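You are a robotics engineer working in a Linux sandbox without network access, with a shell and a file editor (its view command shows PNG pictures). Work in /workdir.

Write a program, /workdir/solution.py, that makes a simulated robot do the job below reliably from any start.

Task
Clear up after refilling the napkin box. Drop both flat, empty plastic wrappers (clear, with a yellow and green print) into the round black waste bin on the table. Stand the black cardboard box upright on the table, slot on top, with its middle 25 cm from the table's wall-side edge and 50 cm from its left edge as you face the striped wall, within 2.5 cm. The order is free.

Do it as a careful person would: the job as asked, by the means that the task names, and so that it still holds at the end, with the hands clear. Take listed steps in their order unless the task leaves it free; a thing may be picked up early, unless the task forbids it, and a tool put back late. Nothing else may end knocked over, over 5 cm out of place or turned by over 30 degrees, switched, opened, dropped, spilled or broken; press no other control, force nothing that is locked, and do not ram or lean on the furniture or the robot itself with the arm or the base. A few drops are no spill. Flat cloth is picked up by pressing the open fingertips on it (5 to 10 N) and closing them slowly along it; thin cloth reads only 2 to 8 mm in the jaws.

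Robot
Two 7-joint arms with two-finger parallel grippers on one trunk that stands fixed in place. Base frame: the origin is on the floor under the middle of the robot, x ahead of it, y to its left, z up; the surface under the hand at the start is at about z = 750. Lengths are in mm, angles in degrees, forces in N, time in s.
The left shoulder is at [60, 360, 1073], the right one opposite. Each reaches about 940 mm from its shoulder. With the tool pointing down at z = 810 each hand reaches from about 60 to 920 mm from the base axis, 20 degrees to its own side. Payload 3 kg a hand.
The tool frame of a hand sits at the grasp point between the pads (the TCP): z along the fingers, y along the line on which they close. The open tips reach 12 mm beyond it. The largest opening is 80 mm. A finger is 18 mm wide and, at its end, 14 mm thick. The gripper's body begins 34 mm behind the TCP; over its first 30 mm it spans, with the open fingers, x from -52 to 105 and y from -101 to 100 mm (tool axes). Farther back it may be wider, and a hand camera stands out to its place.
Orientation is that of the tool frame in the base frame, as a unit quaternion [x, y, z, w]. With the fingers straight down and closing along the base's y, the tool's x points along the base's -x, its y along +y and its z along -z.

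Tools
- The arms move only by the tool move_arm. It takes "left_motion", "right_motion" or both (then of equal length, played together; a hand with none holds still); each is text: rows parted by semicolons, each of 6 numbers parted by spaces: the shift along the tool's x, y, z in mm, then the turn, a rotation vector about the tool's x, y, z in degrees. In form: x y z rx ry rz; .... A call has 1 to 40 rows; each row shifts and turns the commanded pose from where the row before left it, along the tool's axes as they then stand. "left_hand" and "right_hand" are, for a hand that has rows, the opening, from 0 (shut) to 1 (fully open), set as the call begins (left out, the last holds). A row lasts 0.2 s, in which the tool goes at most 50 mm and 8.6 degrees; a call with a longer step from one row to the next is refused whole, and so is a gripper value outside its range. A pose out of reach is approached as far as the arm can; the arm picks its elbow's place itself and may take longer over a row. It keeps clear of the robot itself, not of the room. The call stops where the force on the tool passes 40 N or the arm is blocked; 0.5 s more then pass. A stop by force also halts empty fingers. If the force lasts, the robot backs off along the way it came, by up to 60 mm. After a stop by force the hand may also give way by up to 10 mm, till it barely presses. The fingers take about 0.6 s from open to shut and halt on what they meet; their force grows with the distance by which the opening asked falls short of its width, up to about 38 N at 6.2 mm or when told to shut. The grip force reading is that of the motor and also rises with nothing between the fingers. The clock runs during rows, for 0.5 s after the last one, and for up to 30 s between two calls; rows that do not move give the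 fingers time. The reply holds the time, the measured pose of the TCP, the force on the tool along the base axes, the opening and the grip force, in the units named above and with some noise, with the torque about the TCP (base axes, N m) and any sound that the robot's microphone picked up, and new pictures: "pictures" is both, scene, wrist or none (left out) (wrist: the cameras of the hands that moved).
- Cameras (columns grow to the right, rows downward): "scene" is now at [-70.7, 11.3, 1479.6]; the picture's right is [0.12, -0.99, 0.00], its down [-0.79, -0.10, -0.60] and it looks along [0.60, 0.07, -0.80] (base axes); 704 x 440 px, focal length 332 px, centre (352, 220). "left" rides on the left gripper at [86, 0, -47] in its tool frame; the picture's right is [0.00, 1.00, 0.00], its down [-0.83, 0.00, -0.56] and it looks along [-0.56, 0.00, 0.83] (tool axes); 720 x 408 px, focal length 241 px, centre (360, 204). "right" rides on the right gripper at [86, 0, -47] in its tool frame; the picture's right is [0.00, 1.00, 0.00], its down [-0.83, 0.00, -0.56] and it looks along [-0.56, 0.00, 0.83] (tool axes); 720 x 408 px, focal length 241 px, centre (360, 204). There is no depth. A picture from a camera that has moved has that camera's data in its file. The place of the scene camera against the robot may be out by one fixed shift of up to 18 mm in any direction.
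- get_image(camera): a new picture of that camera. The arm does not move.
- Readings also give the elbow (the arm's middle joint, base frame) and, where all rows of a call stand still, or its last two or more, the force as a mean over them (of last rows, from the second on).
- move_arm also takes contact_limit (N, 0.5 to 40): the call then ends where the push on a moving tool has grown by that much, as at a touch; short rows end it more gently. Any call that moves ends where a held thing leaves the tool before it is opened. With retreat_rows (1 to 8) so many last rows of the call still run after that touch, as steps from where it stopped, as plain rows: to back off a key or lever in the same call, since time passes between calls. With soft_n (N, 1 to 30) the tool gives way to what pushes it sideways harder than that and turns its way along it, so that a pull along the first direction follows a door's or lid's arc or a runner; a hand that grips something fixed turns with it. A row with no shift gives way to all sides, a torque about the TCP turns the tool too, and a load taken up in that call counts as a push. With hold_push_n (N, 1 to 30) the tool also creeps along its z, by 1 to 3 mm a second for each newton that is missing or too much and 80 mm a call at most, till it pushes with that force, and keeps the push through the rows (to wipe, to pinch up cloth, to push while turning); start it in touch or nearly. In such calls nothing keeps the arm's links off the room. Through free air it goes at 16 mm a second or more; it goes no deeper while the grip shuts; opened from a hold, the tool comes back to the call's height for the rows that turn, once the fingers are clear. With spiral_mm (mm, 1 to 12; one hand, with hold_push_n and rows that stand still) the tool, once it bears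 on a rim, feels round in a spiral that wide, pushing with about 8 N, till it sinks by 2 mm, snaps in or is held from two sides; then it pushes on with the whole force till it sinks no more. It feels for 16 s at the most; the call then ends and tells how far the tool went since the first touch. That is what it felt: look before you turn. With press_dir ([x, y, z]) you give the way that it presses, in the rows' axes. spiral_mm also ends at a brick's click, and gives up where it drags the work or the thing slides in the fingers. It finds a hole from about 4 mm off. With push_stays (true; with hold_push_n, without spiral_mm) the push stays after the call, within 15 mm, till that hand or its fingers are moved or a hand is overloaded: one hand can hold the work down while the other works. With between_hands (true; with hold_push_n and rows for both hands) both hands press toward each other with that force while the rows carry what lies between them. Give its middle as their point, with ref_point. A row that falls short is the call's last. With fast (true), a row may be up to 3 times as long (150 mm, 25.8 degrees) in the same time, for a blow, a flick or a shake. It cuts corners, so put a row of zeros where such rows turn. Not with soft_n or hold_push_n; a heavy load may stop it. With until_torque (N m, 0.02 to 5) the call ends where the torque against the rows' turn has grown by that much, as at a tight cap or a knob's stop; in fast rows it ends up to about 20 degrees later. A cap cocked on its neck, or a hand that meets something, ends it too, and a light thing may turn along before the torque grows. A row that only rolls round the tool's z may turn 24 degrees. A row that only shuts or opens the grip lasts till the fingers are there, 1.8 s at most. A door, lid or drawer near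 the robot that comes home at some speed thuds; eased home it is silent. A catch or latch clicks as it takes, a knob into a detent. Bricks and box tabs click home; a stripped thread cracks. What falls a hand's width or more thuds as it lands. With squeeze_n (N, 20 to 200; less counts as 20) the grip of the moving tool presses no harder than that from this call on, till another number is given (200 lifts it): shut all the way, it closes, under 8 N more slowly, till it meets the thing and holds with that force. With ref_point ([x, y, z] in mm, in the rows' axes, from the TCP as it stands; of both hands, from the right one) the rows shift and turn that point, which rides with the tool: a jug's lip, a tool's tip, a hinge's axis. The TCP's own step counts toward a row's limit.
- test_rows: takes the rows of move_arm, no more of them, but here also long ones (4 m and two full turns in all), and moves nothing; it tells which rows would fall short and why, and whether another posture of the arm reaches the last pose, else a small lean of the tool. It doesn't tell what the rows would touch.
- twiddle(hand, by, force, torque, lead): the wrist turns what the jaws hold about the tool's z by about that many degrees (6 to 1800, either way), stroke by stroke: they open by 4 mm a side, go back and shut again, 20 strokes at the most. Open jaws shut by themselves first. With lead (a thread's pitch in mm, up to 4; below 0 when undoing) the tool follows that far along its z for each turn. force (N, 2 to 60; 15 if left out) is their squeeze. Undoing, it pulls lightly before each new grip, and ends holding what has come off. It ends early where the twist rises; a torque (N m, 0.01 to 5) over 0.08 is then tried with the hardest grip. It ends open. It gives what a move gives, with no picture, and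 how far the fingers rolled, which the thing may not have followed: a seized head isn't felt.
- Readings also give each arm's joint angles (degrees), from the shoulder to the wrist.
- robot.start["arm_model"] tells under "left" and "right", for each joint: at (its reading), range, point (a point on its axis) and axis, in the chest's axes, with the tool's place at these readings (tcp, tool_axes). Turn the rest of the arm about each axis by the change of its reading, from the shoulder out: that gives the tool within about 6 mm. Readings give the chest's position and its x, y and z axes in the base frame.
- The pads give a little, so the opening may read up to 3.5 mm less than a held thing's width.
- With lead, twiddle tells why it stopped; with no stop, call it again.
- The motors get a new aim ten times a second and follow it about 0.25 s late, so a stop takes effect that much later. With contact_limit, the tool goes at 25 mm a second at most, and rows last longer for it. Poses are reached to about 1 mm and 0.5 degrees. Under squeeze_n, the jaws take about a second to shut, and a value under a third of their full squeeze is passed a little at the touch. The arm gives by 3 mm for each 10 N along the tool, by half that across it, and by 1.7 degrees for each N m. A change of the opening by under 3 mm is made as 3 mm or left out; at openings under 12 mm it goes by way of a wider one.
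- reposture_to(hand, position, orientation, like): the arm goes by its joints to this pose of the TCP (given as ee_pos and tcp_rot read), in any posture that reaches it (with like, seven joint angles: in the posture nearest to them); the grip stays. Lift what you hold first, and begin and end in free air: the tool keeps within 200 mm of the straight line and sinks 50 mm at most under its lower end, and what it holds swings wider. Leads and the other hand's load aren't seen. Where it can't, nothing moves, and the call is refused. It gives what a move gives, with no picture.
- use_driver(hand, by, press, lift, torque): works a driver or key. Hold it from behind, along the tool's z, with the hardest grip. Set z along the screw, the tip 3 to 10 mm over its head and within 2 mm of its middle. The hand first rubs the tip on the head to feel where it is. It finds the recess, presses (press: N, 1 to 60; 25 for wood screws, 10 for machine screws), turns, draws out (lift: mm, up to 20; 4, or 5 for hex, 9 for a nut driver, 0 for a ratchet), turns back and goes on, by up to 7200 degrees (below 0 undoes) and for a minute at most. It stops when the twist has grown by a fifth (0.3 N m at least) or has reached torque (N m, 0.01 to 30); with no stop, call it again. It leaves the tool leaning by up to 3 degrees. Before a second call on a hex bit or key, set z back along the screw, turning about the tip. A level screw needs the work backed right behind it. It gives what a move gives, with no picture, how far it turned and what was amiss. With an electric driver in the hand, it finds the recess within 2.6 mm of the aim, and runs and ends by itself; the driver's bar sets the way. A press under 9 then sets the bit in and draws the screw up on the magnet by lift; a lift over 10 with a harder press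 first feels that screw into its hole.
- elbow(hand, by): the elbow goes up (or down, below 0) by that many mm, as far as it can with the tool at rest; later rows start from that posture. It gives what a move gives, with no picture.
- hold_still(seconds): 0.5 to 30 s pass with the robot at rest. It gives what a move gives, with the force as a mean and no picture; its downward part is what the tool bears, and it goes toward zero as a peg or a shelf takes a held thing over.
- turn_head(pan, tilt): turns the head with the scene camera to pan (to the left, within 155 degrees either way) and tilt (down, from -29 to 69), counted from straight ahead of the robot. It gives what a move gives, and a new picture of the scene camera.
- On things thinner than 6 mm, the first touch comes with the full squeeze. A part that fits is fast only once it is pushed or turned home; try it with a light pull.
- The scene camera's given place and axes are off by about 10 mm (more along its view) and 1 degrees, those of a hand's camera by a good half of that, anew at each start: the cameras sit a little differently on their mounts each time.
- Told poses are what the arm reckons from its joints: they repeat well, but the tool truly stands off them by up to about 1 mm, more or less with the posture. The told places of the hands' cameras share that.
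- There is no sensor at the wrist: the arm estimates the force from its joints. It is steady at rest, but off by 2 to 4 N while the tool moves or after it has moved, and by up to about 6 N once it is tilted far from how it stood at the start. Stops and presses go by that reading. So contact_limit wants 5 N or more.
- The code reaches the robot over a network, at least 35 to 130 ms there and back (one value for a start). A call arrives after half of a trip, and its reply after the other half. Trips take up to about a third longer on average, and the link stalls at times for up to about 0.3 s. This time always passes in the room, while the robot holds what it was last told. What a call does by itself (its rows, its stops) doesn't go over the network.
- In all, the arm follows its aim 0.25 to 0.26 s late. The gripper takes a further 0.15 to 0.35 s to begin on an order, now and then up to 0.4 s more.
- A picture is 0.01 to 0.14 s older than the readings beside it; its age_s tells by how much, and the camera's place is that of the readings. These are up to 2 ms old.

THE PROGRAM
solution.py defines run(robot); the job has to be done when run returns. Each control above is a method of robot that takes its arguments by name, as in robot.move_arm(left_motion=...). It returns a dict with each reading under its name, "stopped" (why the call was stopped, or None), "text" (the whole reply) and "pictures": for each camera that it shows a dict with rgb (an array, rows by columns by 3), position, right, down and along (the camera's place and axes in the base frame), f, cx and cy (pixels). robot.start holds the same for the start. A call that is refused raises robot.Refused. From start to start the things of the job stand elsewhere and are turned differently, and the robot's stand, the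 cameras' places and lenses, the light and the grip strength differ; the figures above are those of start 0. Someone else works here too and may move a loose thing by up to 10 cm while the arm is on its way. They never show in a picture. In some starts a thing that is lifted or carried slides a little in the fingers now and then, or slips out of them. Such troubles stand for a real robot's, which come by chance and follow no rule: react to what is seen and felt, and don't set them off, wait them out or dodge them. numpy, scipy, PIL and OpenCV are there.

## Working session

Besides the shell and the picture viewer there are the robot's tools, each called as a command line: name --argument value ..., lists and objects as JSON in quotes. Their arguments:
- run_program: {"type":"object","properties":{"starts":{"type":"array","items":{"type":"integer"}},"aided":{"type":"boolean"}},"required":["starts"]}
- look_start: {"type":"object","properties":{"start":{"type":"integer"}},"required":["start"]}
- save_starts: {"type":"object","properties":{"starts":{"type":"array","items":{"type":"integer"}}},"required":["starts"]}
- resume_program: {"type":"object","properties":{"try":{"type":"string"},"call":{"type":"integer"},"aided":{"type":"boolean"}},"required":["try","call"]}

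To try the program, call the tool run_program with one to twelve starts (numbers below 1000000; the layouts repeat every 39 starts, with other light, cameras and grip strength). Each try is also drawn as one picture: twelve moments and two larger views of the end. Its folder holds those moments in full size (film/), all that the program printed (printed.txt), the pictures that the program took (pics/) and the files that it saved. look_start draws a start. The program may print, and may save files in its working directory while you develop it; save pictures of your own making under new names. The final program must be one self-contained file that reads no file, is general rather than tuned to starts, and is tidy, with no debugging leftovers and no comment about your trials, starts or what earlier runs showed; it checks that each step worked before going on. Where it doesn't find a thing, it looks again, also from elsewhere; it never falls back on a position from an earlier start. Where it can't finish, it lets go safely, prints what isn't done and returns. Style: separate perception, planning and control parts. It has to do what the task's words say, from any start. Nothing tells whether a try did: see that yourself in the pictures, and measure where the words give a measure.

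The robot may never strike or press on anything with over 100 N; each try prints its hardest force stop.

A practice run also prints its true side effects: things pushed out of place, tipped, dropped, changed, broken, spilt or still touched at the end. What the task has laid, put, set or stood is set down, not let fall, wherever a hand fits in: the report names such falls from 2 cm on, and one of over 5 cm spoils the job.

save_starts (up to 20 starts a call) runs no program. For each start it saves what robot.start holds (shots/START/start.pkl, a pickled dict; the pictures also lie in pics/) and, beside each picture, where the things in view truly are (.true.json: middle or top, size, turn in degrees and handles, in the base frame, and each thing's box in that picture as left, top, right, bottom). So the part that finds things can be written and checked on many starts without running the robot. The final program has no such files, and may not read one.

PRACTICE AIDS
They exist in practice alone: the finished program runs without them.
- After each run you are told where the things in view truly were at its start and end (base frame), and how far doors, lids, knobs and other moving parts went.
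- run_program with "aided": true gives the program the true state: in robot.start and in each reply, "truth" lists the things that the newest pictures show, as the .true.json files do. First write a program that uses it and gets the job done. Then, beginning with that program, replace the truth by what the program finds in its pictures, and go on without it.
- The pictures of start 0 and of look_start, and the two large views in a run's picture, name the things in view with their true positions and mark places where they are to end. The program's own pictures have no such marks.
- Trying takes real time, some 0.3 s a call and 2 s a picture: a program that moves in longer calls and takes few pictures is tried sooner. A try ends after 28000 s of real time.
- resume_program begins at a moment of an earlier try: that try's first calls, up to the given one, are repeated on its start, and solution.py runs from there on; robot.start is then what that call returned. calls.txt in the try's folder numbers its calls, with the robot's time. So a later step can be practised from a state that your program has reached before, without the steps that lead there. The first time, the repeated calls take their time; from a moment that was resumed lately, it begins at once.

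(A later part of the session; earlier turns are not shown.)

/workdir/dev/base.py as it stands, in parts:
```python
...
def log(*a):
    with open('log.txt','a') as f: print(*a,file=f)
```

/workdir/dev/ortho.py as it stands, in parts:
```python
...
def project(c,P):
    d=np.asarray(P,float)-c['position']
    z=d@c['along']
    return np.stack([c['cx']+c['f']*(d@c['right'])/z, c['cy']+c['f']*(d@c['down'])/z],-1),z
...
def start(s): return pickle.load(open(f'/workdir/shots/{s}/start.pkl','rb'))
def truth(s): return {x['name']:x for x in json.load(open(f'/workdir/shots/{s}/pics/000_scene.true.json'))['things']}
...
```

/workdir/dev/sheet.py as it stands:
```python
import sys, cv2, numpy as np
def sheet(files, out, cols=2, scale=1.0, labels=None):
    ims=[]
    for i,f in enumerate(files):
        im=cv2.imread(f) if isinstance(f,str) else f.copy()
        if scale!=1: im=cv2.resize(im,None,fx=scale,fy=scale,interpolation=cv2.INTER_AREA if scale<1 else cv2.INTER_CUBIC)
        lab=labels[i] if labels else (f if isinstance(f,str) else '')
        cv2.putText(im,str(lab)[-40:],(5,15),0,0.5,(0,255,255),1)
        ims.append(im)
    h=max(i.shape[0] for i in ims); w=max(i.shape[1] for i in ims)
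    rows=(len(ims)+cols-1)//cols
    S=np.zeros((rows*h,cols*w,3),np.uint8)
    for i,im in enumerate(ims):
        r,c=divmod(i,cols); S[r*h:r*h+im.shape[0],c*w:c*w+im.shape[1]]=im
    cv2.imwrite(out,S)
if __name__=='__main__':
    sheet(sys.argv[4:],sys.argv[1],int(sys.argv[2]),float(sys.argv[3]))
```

View /workdir/view/a.png

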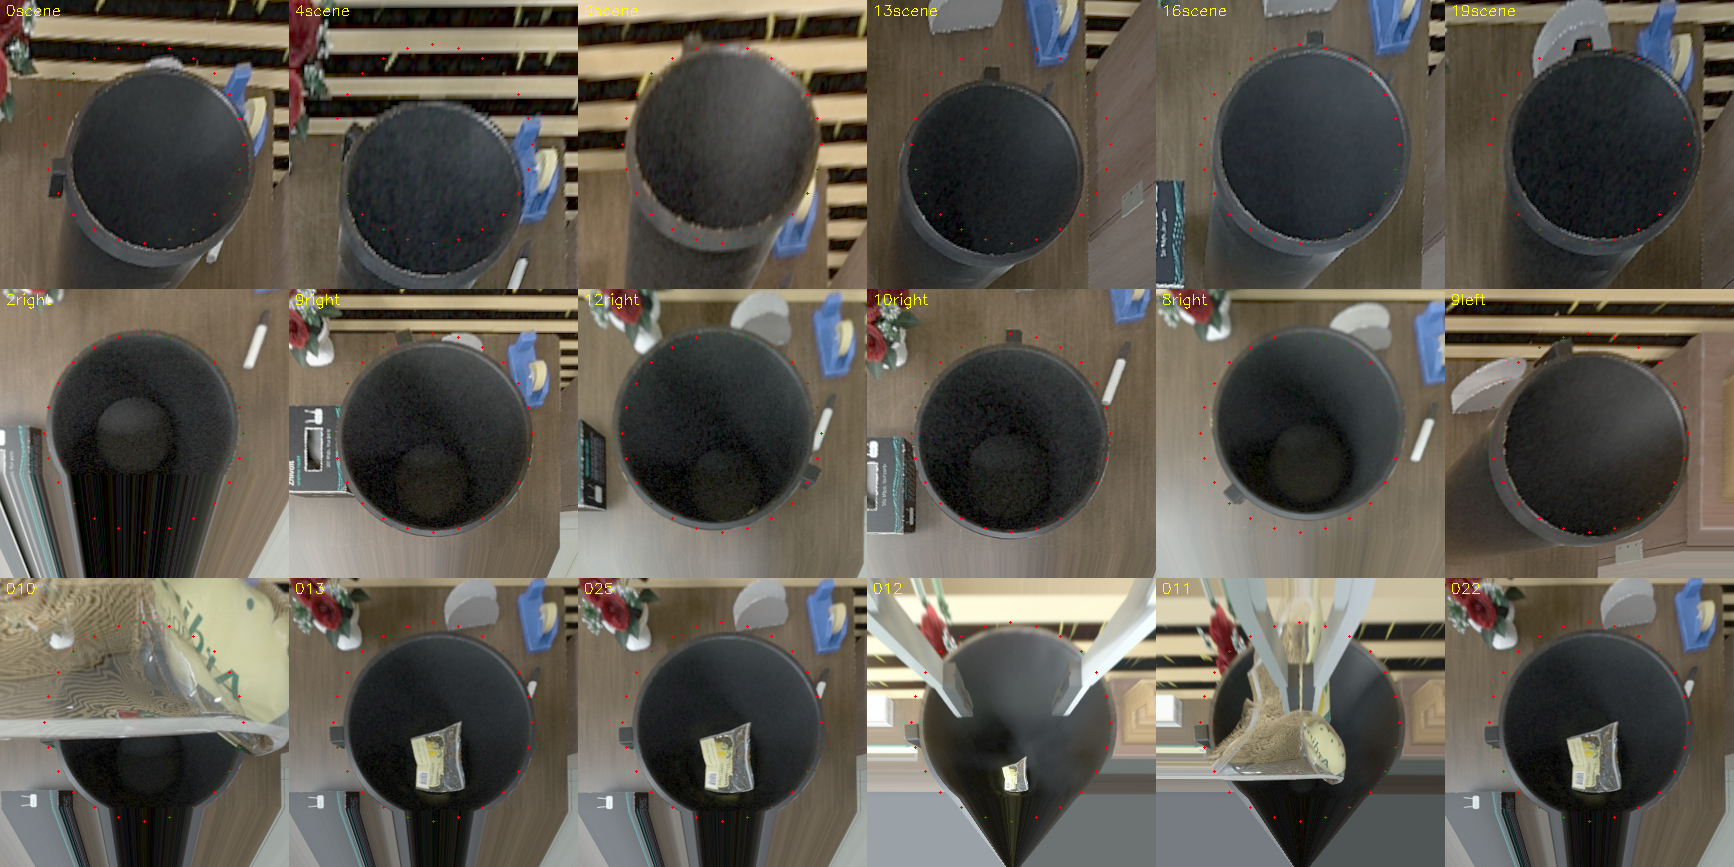

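```bash
cd /workdir; mkdir -p src; cat > src/1_head.py <<'E'
"""Clear the table: the two wrappers into the waste bin, the slotted box onto its place.

The left hand does the work; the right one stands aside and watches the bin.
Lengths are in mm, angles in degrees, forces in N, all in the base frame.
"""
from dataclasses import dataclass

import cv2
import numpy as np
from scipy import ndimage, optimize
from scipy.spatial.transform import Rotation

# The job
FROM_WALL_EDGE = 250.0
FROM_LEFT_EDGE = 500.0
PLACE_TOLERANCE = 25.0

# The things
TABLE_Z = 750.0
TABLE_DEPTH, TABLE_WIDTH = 770.0, 1260.0
BOX_HALF = np.array([89.0, 64.0])
BOX_TOP = TABLE_Z + 82.0
SLOT_HALF = np.array([43.5, 16.5])
BIN_TOP = TABLE_Z + 265.0
BIN_RADIUS, BIN_FOOT_RADIUS = 122.0, 90.0
FILM_Z = TABLE_Z + 7.0
PRINT_AREA = 165.0 * 76.0
PRINT_TO_MIDDLE = 42.0
FLOWERS_Z, FLOWERS_TOP, FLOWERS_RADIUS = TABLE_Z + 190.0, TABLE_Z + 240.0, 90.0

# The robot
SHOULDERS = {"left": np.array([60.0, 360.0, 1073.0]), "right": np.array([60.0, -360.0, 1073.0])}
FULL_OPENING = 80.0
TIP_LENGTH = 12.0
CAMERA_IN_TOOL = np.array([86.0, 0.0, -47.0])
CAMERA_AXES_IN_TOOL = np.array([[0.0, -0.83, -0.56], [1.0, 0.0, 0.0], [0.0, -0.56, 0.83]])


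def turn2(degrees):
    c, s = np.cos(np.radians(degrees)), np.sin(np.radians(degrees))
    return np.array([[c, -s], [s, c]])


def heading(vector):
    return float(np.degrees(np.arctan2(vector[1], vector[0])))


def wrapped(degrees, period=360.0):
    return (degrees + period / 2) % period - period / 2


def distance(a, b):
    return float(np.linalg.norm(np.asarray(a)[:2] - np.asarray(b)[:2]))


def at_height(xy, z):
    xy = np.asarray(xy, float)[..., :2]
    return np.concatenate([xy, np.full(xy.shape[:-1] + (1,), float(z))], -1)


@dataclass
class Table:
    corner: np.ndarray  # where the wall-side edge meets the left edge
    yaw: float

    def point(self, from_wall, from_left):
        return self.corner - turn2(self.yaw) @ [from_wall, from_left]

    def inset(self, xy):
        """How far points lie inside the nearest edge (below 0: off the table)."""
        local = (self.corner - np.asarray(xy)[..., :2]) @ turn2(self.yaw)
        return np.minimum(local, [TABLE_DEPTH, TABLE_WIDTH] - local).min(-1)

    @property
    def goal(self):
        return self.point(FROM_WALL_EDGE, FROM_LEFT_EDGE)


@dataclass
class Box:
    xy: np.ndarray
    yaw: float  # of the long axis, away from the end flap

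    def point(self, local):
        return self.xy + np.asarray(local, float) @ turn2(self.yaw).T


@dataclass
class Wrapper:
    xy: np.ndarray
    print_xy: np.ndarray
    area: float
E
cat > src/2_perception.py <<'E'


# ======================================================================================
# Perception
# ======================================================================================

def lattice(half, step):
    n = np.round(np.broadcast_to(half, 2) / step).astype(int)
    return np.dstack(np.meshgrid(np.arange(-n[0], n[0] + 1), np.arange(-n[1], n[1] + 1), indexing="ij")) * float(step)


def disc(radius):
    size = 2 * max(1, int(round(radius))) + 1
    return cv2.getStructuringElement(cv2.MORPH_ELLIPSE, (size, size))


def opened(mask, radius):
    return cv2.morphologyEx(mask.astype(np.uint8), cv2.MORPH_OPEN, disc(radius)) > 0


def closed(mask, radius):
    return cv2.morphologyEx(mask.astype(np.uint8), cv2.MORPH_CLOSE, disc(radius)) > 0


def grown(mask, radius):
    return cv2.dilate(mask.astype(np.uint8), disc(radius)) > 0


def blobs(mask):
    """The connected parts of a mask, the largest first."""
    labels, count = ndimage.label(mask)
    sizes = np.bincount(labels.ravel())[1:]
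    return [labels == i + 1 for i in np.argsort(-sizes)[:8]] if count else []


def ramp(value, zero, one):
    return np.clip((value - zero) / (one - zero), 0.0, 1.0)


class Mount:
    """How a camera truly sits: a shift and a turn from its told place, in its own axes."""

    def __init__(self, error=np.zeros(6)):
        self.error = np.array(error, float)

    def correct(self, position, axes):
        return (position + axes @ self.error[:3],
                axes @ Rotation.from_rotvec(self.error[3:], degrees=True).as_matrix())


class View:
    """A picture with its camera; gap is the opening of the fingers that a hand's camera sees."""

    def __init__(self, picture, mount=None, gap=None):
        self.rgb = np.asarray(picture["rgb"], np.float32)
        self.told = (np.asarray(picture["position"], float),
                     np.column_stack([picture[k] for k in ("right", "down", "along")]).astype(float))
        self.f = float(picture["f"])
        self.centre = np.array([picture["cx"], picture["cy"]], float) - 0.5
        self.mount = mount or Mount()
        self.clear = self._clear_of_fingers(gap)
        self.wood = self._wood_colour()

    @property
    def position(self):
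        return self.mount.correct(*self.told)[0]

    def _clear_of_fingers(self, gap):
        clear = np.ones(self.rgb.shape[:2], np.float32)
        for side in (-1, 1) if gap is not None else ():
            corners = np.array([[x, side * (gap / 2 + y), z] for x in (-15, 15)
                                for y, z in ((-5, 15), (20, 15), (-5, -15), (8, -40), (36, -40), (30, -15))])
            local = (corners - CAMERA_IN_TOOL) @ CAMERA_AXES_IN_TOOL
            outline = cv2.convexHull((self.centre + self.f * local[:, :2] / local[:, 2:]).astype(np.int32))
            cv2.fillConvexPoly(clear, outline, 0.0)
        return clear

    def _wood_colour(self):
        """The table's colour in this picture: the yardstick for its exposure and colour cast."""
        rgb, seen, _ = self.plan((560.0, 70.0), (300.0, 560.0), TABLE_Z, 8.0, smooth=False)
        red, green, blue = np.moveaxis(rgb + 1.0, -1, 0)
        brown = seen & (red > 1.08 * green) & (red < 1.6 * green) & (blue < 0.87 * green) & (green > 18) & (green < 140)
        return np.median(rgb[brown], 0) if brown.sum() > 50 else np.array([63.0, 49.0, 33.0])

    def project(self, points, mount=None):
        position, axes = (mount or self.mount).correct(*self.told)
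        local = (np.asarray(points, float) - position) @ axes
        depth = local[..., 2:]
        return np.where(depth > 1, self.centre + self.f * local[..., :2] / np.maximum(depth, 1), -1e4)

    def sees(self, points):
        uv = np.round(self.project(points)).astype(int)
        rows, columns = self.clear.shape
        inside = (uv[..., 0] > 0) & (uv[..., 0] < columns - 1) & (uv[..., 1] > 0) & (uv[..., 1] < rows - 1)
        return inside & (self.clear[np.clip(uv[..., 1], 0, rows - 1), np.clip(uv[..., 0], 0, columns - 1)] > 0)

    def smoothed(self, point, step):
        """The picture, blurred so that it can be sampled every step mm around point."""
        pixels = step * self.f / np.linalg.norm(point - self.position)
        return cv2.GaussianBlur(self.rgb, (0, 0), max(0.5, 0.4 * pixels))

    def sample(self, source, points, mount=None):
        uv = self.project(points, mount).astype(np.float32)
        return cv2.remap(source, uv[..., 0], uv[..., 1], cv2.INTER_LINEAR, borderMode=cv2.BORDER_REPLICATE)

    def plan(self, centre, half, z, step, yaw=0.0, smooth=True):
        """The level plane z as seen from straight above: colours, what is in sight, and the cells' places."""
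        xy = lattice(half, step) @ turn2(yaw).T + np.asarray(centre, float)
        source = self.smoothed(at_height(centre, z), step) if smooth else self.rgb
        return self.sample(source, at_height(xy, z)), self.sees(at_height(xy, z)), xy

    def balanced(self, rgb):
        """Red, green and blue without the cast, in units of the table's green."""
        return np.moveaxis(rgb / self.wood * [1.29, 1.0, 0.67], -1, 0) + 1e-3


# ---- colours

def is_wood(view, rgb):
    red, green, blue = view.balanced(rgb)
    return (red - blue > 0.24) & (red - blue < 1.15) & (red - green > 0.25 * (red - blue)) & (green < 1.75)


def is_print(view, rgb):
    red, green, blue = view.balanced(rgb)
    return (green > 2.0) & (red < 1.12 * green) & (red > 0.88 * green) & (blue < 0.84 * green)


def is_green(view, rgb):
    red, green, blue = view.balanced(rgb)
    return (green > 0.7) & (red < 0.85 * green) & (blue < 1.15 * green)


def is_red(view, rgb):
    red, green, blue = view.balanced(rgb)
    return (red > 0.7) & (red > 2.5 * green) & (red > 2.5 * blue)


def blackness(view, rgb):
    red, green, blue = view.balanced(rgb)
    return ramp(green, 1.5, 0.9) * ramp(np.abs(red - blue), 0.36, 0.16)


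# ---- the table

def best_line(along, across):
    """The nearly level line across = a + b * along that most points lie on: (a, b, their count)."""
    best = (0.0, 0.0, 0)
    for slope in np.tan(np.radians(np.arange(-15.0, 15.1, 0.5))) if len(along) > 10 else ():
        offsets = np.sort(across - slope * along)
        counts = np.searchsorted(offsets, offsets + 7.0) - np.arange(len(offsets))
        if counts.max() > best[2]:
            best = (offsets[counts.argmax()] + 3.5, slope, int(counts.max()))
    offset, slope, count = best
    for _ in range(2 if count > 10 else 0):
        near = np.abs(across - offset - slope * along) < 5.0
        slope, offset = np.polyfit(along[near], across[near], 1)
    return offset, slope, count


def edge_points(view, step=2.0):
    """Points on the wall-side edge and on the left edge of the wood that a view shows."""
    rgb, seen, xy = view.plan((680.0, 280.0), (520.0, 640.0), TABLE_Z, step)
    wood = is_wood(view, rgb) & seen
    parts = blobs(opened(wood, 12.0 / step))
    if not parts:
        return None
    top = sum(part for part in parts if part.sum() > 0.1 * parts[0].sum()) > 0
    edges = []
    for axis in (0, 1):
        mask, in_sight, places = (np.moveaxis(a, axis, 0) for a in (top, seen, xy))
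        lanes = np.flatnonzero(mask.any(0))
        last = len(mask) - 1 - mask[::-1, lanes].argmax(0)
        beyond = np.minimum(last + 6, len(mask) - 1)
        good = in_sight[beyond, lanes] & in_sight[np.minimum(last + 2, beyond), lanes] & (beyond > last + 5)
        points = places[last[good], lanes[good]] + np.eye(2)[axis] * step / 2
        offset, slope, count = best_line(points[:, 1 - axis], points[:, axis])
        if count * step < 150.0:
            return None
        edges.append(points[np.abs(points[:, axis] - offset - slope * points[:, 1 - axis]) < 4.0])
    return edges


def find_table(view):
    edges = edge_points(view)
    if edges is None:
        return None
    wall, left = edges

    def misfit(p):
        return np.r_[((wall - p[:2]) @ turn2(p[2]))[:, 0], ((left - p[:2]) @ turn2(p[2]))[:, 1]]

    fit = optimize.least_squares(misfit, [wall[:, 0].mean(), left[:, 1].mean(), 0.0])
    return Table(fit.x[:2], fit.x[2]) if np.std(fit.fun) < 6.0 else None


# ---- the box

def box_pattern(step):
    """The box's top with a strip of table round it, as brightness and tealness."""
    fine = 4
    u, v = np.moveaxis(lattice(np.round((BOX_HALF + 6.0) / step) * step, step / fine), -1, 0)
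    pattern = np.zeros(u.shape + (2,), np.float32)
    pattern[:] = (0.25, -0.12)
    for (u0, u1, v0, v1), look in (
            ((-89, 89, -64, 64), (0.0, 0.0)),
            ((-91, -87, -64, 64), (0.75, 0.0)),  # the flap's worn edge
            ((-45.5, 44.5, -18, 18), (0.9, 0.0)),  # the slot's cut rim
            ((-43, 42, -15.5, 15.5), (0.35, 0.0)),
            ((-77, -25, 39, 50), (0.6, 0.0)),  # lines of text
            ((-77, -16, 27, 33), (0.3, 0.35)),
            ((-38, 42, -35, -30), (0.35, 0.0)),
            ((51, 81, -16, -2), (0.95, 0.0)),  # the router's picture
            ((54, 58, -2, 17), (0.6, 0.0)),
            ((74, 78, -2, 17), (0.6, 0.0)),
            ((-87, -40, -61, -51), (0.25, 0.45)),  # the waves
            ((-40, 55, -58, -48), (0.25, 0.45)),
            ((55, 89, -53, -44), (0.25, 0.45))):
        pattern[(u >= u0) & (u <= u1) & (v >= v0) & (v <= v1)] = look
    return cv2.GaussianBlur(pattern, (0, 0), 0.5 * fine)[::fine, ::fine]


def box_features(rgb):
    root = np.sqrt(rgb / 255.0)
    return np.dstack([root.mean(-1), (root[..., 1] + root[..., 2]) / 2 - root[..., 0]]).astype(np.float32)


def find_box(view, near=(560.0, 70.0), within=(480.0, 640.0), yaws=np.arange(-180.0, 180.0, 7.5)):
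    """The slotted top of the box around near, or None."""
    step = 4.0
    pattern = box_pattern(step)
    source = box_features(view.smoothed(at_height(near, BOX_TOP), step))
    best = (-1.0, None)
    for yaw in yaws:
        xy = lattice(np.abs(turn2(yaw)) @ np.broadcast_to(within, 2) + BOX_HALF, step) @ turn2(yaw).T + near
        match = cv2.matchTemplate(view.sample(source, at_height(xy, BOX_TOP)), pattern, cv2.TM_CCOEFF_NORMED)
        middles = xy[pattern.shape[0] // 2:, pattern.shape[1] // 2:][:match.shape[0], :match.shape[1]]
        match[~view.sees(at_height(middles, BOX_TOP)) | (np.abs(middles - near) > within).any(-1)] = -1.0
        peak = np.unravel_index(match.argmax(), match.shape)
        if match[peak] > best[0]:
            best = (match[peak], Box(middles[peak], yaw))
    if best[1] is None:
        return None
    box, score = refine_box(view, best[1])
    return box if score > 0.55 else None


def refine_box(view, box):
    """The pose near box where its top matches best, and how well (1 is a perfect match)."""
    pose = np.r_[box.xy, box.yaw]
    for step in (4.0, 2.0):
        local = lattice(BOX_HALF + 6.0, step)
        seen = view.sees(at_height(Box(pose[:2], pose[2]).point(local), BOX_TOP))
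        if seen.mean() < 0.5:
            return box, 0.0
        source = box_features(view.smoothed(at_height(pose, BOX_TOP), step))
        pattern = box_pattern(step)[seen]
        pattern = (pattern - pattern.mean(0)).ravel()

        def mismatch(p):
            look = view.sample(source, at_height(Box(p[:2], p[2]).point(local), BOX_TOP))[seen]
            look = (look - look.mean(0)).ravel()
            return -look @ pattern / (np.linalg.norm(look) * np.linalg.norm(pattern) + 1e-9)

        fit = optimize.minimize(mismatch, pose, method="Nelder-Mead", options={
            "initial_simplex": pose + np.vstack([np.zeros(3), np.eye(3) * step * 0.7]), "xatol": 0.05, "fatol": 1e-4})
        pose = fit.x
    return Box(pose[:2], wrapped(pose[2])), -fit.fun


# ---- the bin

def find_bin(view, near=(560.0, 70.0), within=(420.0, 620.0)):
    """The middle of the bin's mouth around near, or None."""
    step = 4.0
    rgb, seen, xy = view.plan(near, np.add(np.broadcast_to(within, 2), BIN_RADIUS + 30.0), BIN_TOP, step)
    black = blackness(view, rgb).astype(np.float32)
    radius = np.linalg.norm(lattice(BIN_RADIUS + 24.0, step), axis=-1)

    def mean_over(low, high):
        ring = ((radius > low) & (radius < high)).astype(np.float32)
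        ring /= ring.sum()
        share = cv2.filter2D(seen.astype(np.float32), -1, ring, borderType=cv2.BORDER_CONSTANT)
        return cv2.filter2D(black * seen, -1, ring, borderType=cv2.BORDER_CONSTANT) / np.maximum(share, 0.05), share

    inner, share = mean_over(BIN_RADIUS - 40.0, BIN_RADIUS - 4.0)
    outer, _ = mean_over(BIN_RADIUS + 4.0, BIN_RADIUS + 24.0)
    score = np.where((share > 0.6) & (np.abs(xy - near) <= within).all(-1), 1.5 * inner - outer, -1.0)
    peak = np.unravel_index(score.argmax(), score.shape)
    return refine_bin(view, xy[peak]) if score[peak] > 0.6 else None


def refine_bin(view, middle):
    """The middle near the given one about which most rays cross from the dark mouth onto the rim."""
    angles = np.radians(np.arange(0.0, 360.0, 4.0))
    rays = np.column_stack([np.cos(angles), np.sin(angles)])
    radii = np.arange(-44.0, 44.1, 1.0) + BIN_RADIUS
    points = at_height(middle + rays[:, None] * radii[:, None], BIN_TOP)
    light = np.log(view.sample(view.smoothed(at_height(middle, BIN_TOP), 3.0), points).mean(-1) + 10.0)
    rise = np.clip(ndimage.gaussian_filter1d(light, 2.5, axis=1, order=1), 0.0, 0.05) * view.sees(points)
    shifts = lattice(26.0, 1.0).reshape(-1, 2)
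    columns = np.round(shifts @ rays.T + BIN_RADIUS - 5.0 - radii[0]).astype(int)
    score = ndimage.uniform_filter1d(rise, 9, axis=1)[np.arange(len(rays)), columns].mean(1)
    return middle + shifts[score.argmax()]


# ---- the wrappers and the flowers

def find_wrappers(view, table, z=FILM_Z, step=2.0):
    """The wrappers whose print a view shows over the table, taken to lie at height z."""
    rgb, seen, xy = view.plan(table.point(TABLE_DEPTH / 2, TABLE_WIDTH / 2),
                              (TABLE_DEPTH / 2 + 30.0, TABLE_WIDTH / 2 + 30.0), z, step, table.yaw)
    yellow = is_print(view, rgb) & seen & (table.inset(xy) > 10.0)
    green = is_green(view, rgb) & seen
    wrappers = []
    for part in blobs(opened(closed(opened(yellow, 1), 9.0 / step), 6.0 / step)):
        outline = np.zeros(part.shape, np.uint8)
        cv2.fillConvexPoly(outline, cv2.convexHull(np.argwhere(part)[:, ::-1].astype(np.int32)), 1)
        around = grown(outline, 18.0 / step)
        area = outline.sum() * step ** 2
        if part.sum() * step ** 2 < 0.12 * PRINT_AREA or (green & around).sum() * step ** 2 < 60.0:
            continue
        print_xy = xy[outline > 0].mean(0)
        stripe = green & around & (outline == 0)
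        narrow = np.linalg.eigh(np.cov(xy[outline > 0].T))[1][:, 0]
        side = np.mean((xy[stripe] - print_xy) @ narrow) if stripe.sum() * step ** 2 > 150.0 else 0.0
        shift = -np.sign(side) * narrow * PRINT_TO_MIDDLE if abs(side) > 12.0 else 0.0
        wrappers.append(Wrapper(print_xy + shift, print_xy, area))
    return wrappers


def find_flowers(view, table, step=4.0):
    """The middle of the bunch of red flowers, or None."""
    rgb, seen, xy = view.plan(table.point(TABLE_DEPTH / 2, TABLE_WIDTH / 2),
                              (TABLE_DEPTH / 2, TABLE_WIDTH / 2), FLOWERS_Z, step, table.yaw)
    parts = blobs(closed(opened(is_red(view, rgb) & seen, 1), 20.0 / step))
    return xy[parts[0]].mean(0) if parts and parts[0].sum() * step ** 2 > 2000.0 else None
E
cat > dev/lib.py <<'E'
import sys,os
sys.path.insert(0,'/workdir/dev')
import types
_m=types.ModuleType('sol'); sys.modules['sol']=_m
src=''.join(open('/workdir/src/'+f).read() for f in sorted(os.listdir('/workdir/src')) if f.endswith('.py'))
open('/tmp/sol_all.py','w').write(src)
exec(compile(src,'/tmp/sol_all.py','exec'),_m.__dict__)
globals().update({k:v for k,v in _m.__dict__.items() if not k.startswith('__')})
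S=_m
from ortho import start,truth,loadpic
from sheet import sheet
np.set_printoptions(precision=1,suppress=True,linewidth=200)
E
cat > dev/t1.py <<'E'
from lib import *
import time
f=lambda e:'    --     ' if e is None else '%5.0f %5.0f'%tuple(e)
for s in map(int,sys.argv[1:]):
    st=start(s); t=truth(s); tb=np.array(t['table']['top'][:2]); T=Table(tb+[270,630],0)
    line=f'{s:3d}'; t0=time.time()
    for c in ('scene','left'):
        v=View(st['pictures'][c],gap=None if c=='scene' else 80)
        a=find_table(v); b=find_box(v); n=find_bin(v); w=find_wrappers(v,T)
        W=[np.array(t[k]['centre'][:2]) for k in t if 'wrapper' in k]
        line+=' |T'+f(a and a.goal-T.goal)+' B'+f(b and b.xy-t['slotted cardboard box']['centre'][:2])+(' %.2f'%refine_box(v,b)[1] if b else '     ')+' N'+f(None if n is None else n-t['waste bin']['centre'][:2])+' W%-10s'%','.join('%.0f'%min(distance(x.xy,q) for q in W) for x in w)
    print(line,'%.1f'%(time.time()-t0))
E
python3 dev/t1.py $(seq 0 38)
```

```text
  0 |T   -4   -15 B  -11    -9 0.83 N  -12   -27 W14,12      |T   -7     2 B    --           N   12    30 W9,72       17.7
  1 |T  -22   -13 B  -15    10 0.81 N    1    13 W49,14      |T   11     5 B   -7    -1 0.81 N  -11    16 W11,57      11.8
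  2 |T  -45   -26 B  -17    -1 0.72 N  -34    29 W24,19      |T   12   -10 B   -1    -8 0.82 N    9   -12 W5,16       17.9
  3 |T   -2    -4 B    0     5 0.80 N   14     2 W15,10      |T    4    -5 B   -7    -5 0.84 N    --      W4          16.2
  4 |T  -53   -19 B  -39    -5 0.71 N  -43     1 W40,41      |T    3    10 B    --           N   50   153 W14         16.7
  5 |T    7    -5 B   -1     1 0.84 N   -1    -6 W49,11      |T   12     8 B    --           N    --      W10         16.4
  6 |T  -88   -18 B  -48     9 0.65 N  -77    24 W47,62      |T   19    -1 B   -1     1 0.82 N  -19    46 W8,55       19.6
  7 |T   -5     6 B    1    17 0.78 N   -2    20 W37,21      |T    1    -8 B    --           N    --      W2          14.2
  8 |T   40     5 B    7    -5 0.77 N   26   -16 W25,18      |T   -3    -1 B    --           N    --      W7          15.2
  9 |T   11   -21 B   12    -4 0.82 N   12    -8 W16,25      |T    0    -5 B   -5    -4 0.85 N  -12   -13 W3,19       14.8
 10 |T   -9   -20 B   -6    -2 0.80 N  -13    -2 W16,4       |T    5     3 B   -7     4 0.82 N  -12    -7 W9,60       17.8
 11 |T  -16   -32 B  -13   -11 0.82 N   -8    -4 W69,20      |T   16    -7 B   11    -1 0.81 N   10    18 W14,85      12.3
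 12 |T    3    -2 B   -0     5 0.80 N    8    14 W12,9       |T   -6     3 B   -7     4 0.86 N   -2     6 W9,19       11.2
 13 |T  -35     2 B  -15    14 0.72 N  -20    11 W10,19      |T   18     9 B    --           N    --      W15         12.9
 14 |T  -12   -20 B   -3    -6 0.77 N  -24     4 W15,6       |T    5    -4 B    8     3 0.84 N    4     6 W10,30      11.4
 15 |T   -3   -15 B   -1    -5 0.80 N   -6    -8 W15,8       |T    4     1 B    --           N    --      W6,20       9.7
 16 |T   60    16 B   11    -7 0.73 N   -1   -17 W55,32      |T   -1     3 B   -2     3 0.76 N    --      W7,23       8.9
 17 |T  -51   -42 B  -16   -13 0.68 N  -23     0 W69,31      |T   -2    -4 B    3     8 0.78 N   -3    -3 W9,47       9.6
 18 |T   -2   -13 B   -6     0 0.83 N  -13    -3 W9,6        |T    3    -6 B    --           N    --      W4,73       9.9
 19 |T   17   -17 B    4   -12 0.81 N    2   -21 W22,17      |T    9     9 B   -2     4 0.81 N    --      W11,75      8.8
 20 |T  -17     7 B   -4    14 0.70 N  -14    33 W26,11      |T    4     6 B    --           N   15    62 W12,24      9.1
 21 |T    9   -15 B    3    -5 0.81 N   -5     0 W57,18      |T   10     4 B    --           N    0    -2 W12,66      9.0
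 22 |T  -31   -29 B   -9   -10 0.73 N   -6     5 W63,18      |T    2    -3 B    --           N    --      W2,79       9.0
 23 |T   10   -13 B    3    -4 0.81 N    2    -1 W17,14      |T   -4     2 B   -1     8 0.78 N    --      W7          10.0
 24 |T  -30    -1 B  -12    11 0.75 N  -10    -3 W5,11       |T   27     7 B    8    -0 0.77 N    --      W18,71      10.3
 25 |T    6    11 B   -1    15 0.81 N    3     7 W10,25      |T    6     7 B   -9     4 0.81 N    --      W12         10.0
 26 |T    9   -22 B    3    -6 0.82 N    7     2 W17,15      |T   10    -6 B   -1    -6 0.83 N   24    26 W3,84       9.0
 27 |T   -0   -12 B    3     4 0.79 N   16     6 W8,11       |T   12   -11 B    --           N   11    14 W5,80       9.8
 28 |T  -15    -5 B  -13    14 0.78 N  -20    14 W12,6       |T    6     7 B    --           N    --      W13         9.7
 29 |T  -13   -22 B   -7    -6 0.77 N  -10     0 W14,8       |T   -6    -7 B   -1     3 0.79 N    --      W2,71       9.4
 30 |T  -13   -20 B    1     7 0.66 N  -13    26 W4,8        |T   16    10 B    --           N    --      W13         11.0
 31 |T    4     4 B    2     3 0.80 N   -4    -3 W12,21      |T  -11    -7 B    --           N    --      W12         10.8
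 32 |T    5   -15 B    4     1 0.83 N    7    -5 W17,10      |T   -3    -5 B    --           N    --      W6,62       10.2
 33 |T  -39   -19 B  -15     6 0.74 N  -14     5 W19,14      |T    4     1 B    0     2 0.81 N    --      W6          11.3
 34 |T  -38   -47 B   -8   -19 0.66 N  -25    -4 W29,26      |T    7    -9 B    3     3 0.81 N    7     9 W6,13       13.1
 35 |T  -39   -17 B  -26    -2 0.75 N   -7    13 W22,25      |T    5    -2 B    2     3 0.82 N    --      W4,79       14.3
 36 |T   29    25 B   10    24 0.80 N    2    28 W38,25      |T    2    -8 B   -5    -5 0.81 N  -12   -10 W2,77       14.9
 37 |T  -20   -37 B  -10   -15 0.76 N  -10   -16 W22,26      |T   14    -4 B    --           N    --      W7          13.9
 38 |T  -22   -39 B   -1   -15 0.70 N  -20     1 W21,25      |T   17    10 B    2    -0 0.76 N  -13    22 W16,5       13.0
```

```bash
cd /workdir; python3 - <<'E'
import sys; sys.path.insert(0,'dev')
from lib import *
ims=[]
for s,h in [(12,'left'),(14,'right'),(17,'left')]:
    st=start(s); v=View(st['pictures']['scene']); p=np.array(st[h+'_ee_pos'])
    L=lattice((110,130),0.5)
    P=p+np.dstack([0*L[...,0],-L[...,1],-L[...,0]+50])
    im=v.sample(v.rgb,P).astype(np.uint8)[...,::-1].copy()
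    for k in range(-40,160,20): cv2.line(im,(0,320-2*k),(10,320-2*k),(0,255,255),1)
    ims.append(im)
st=start(3); v=View(st['pictures']['left'],gap=80)
im=v.rgb.astype(np.uint8)[...,::-1].copy(); im[v.clear==0]=im[v.clear==0]//2+np.array([0,0,100],np.uint8)
ims.append(im[200:,100:620])
sheet(ims,'view/a.png',2)
E
```

```text
(no output)
```

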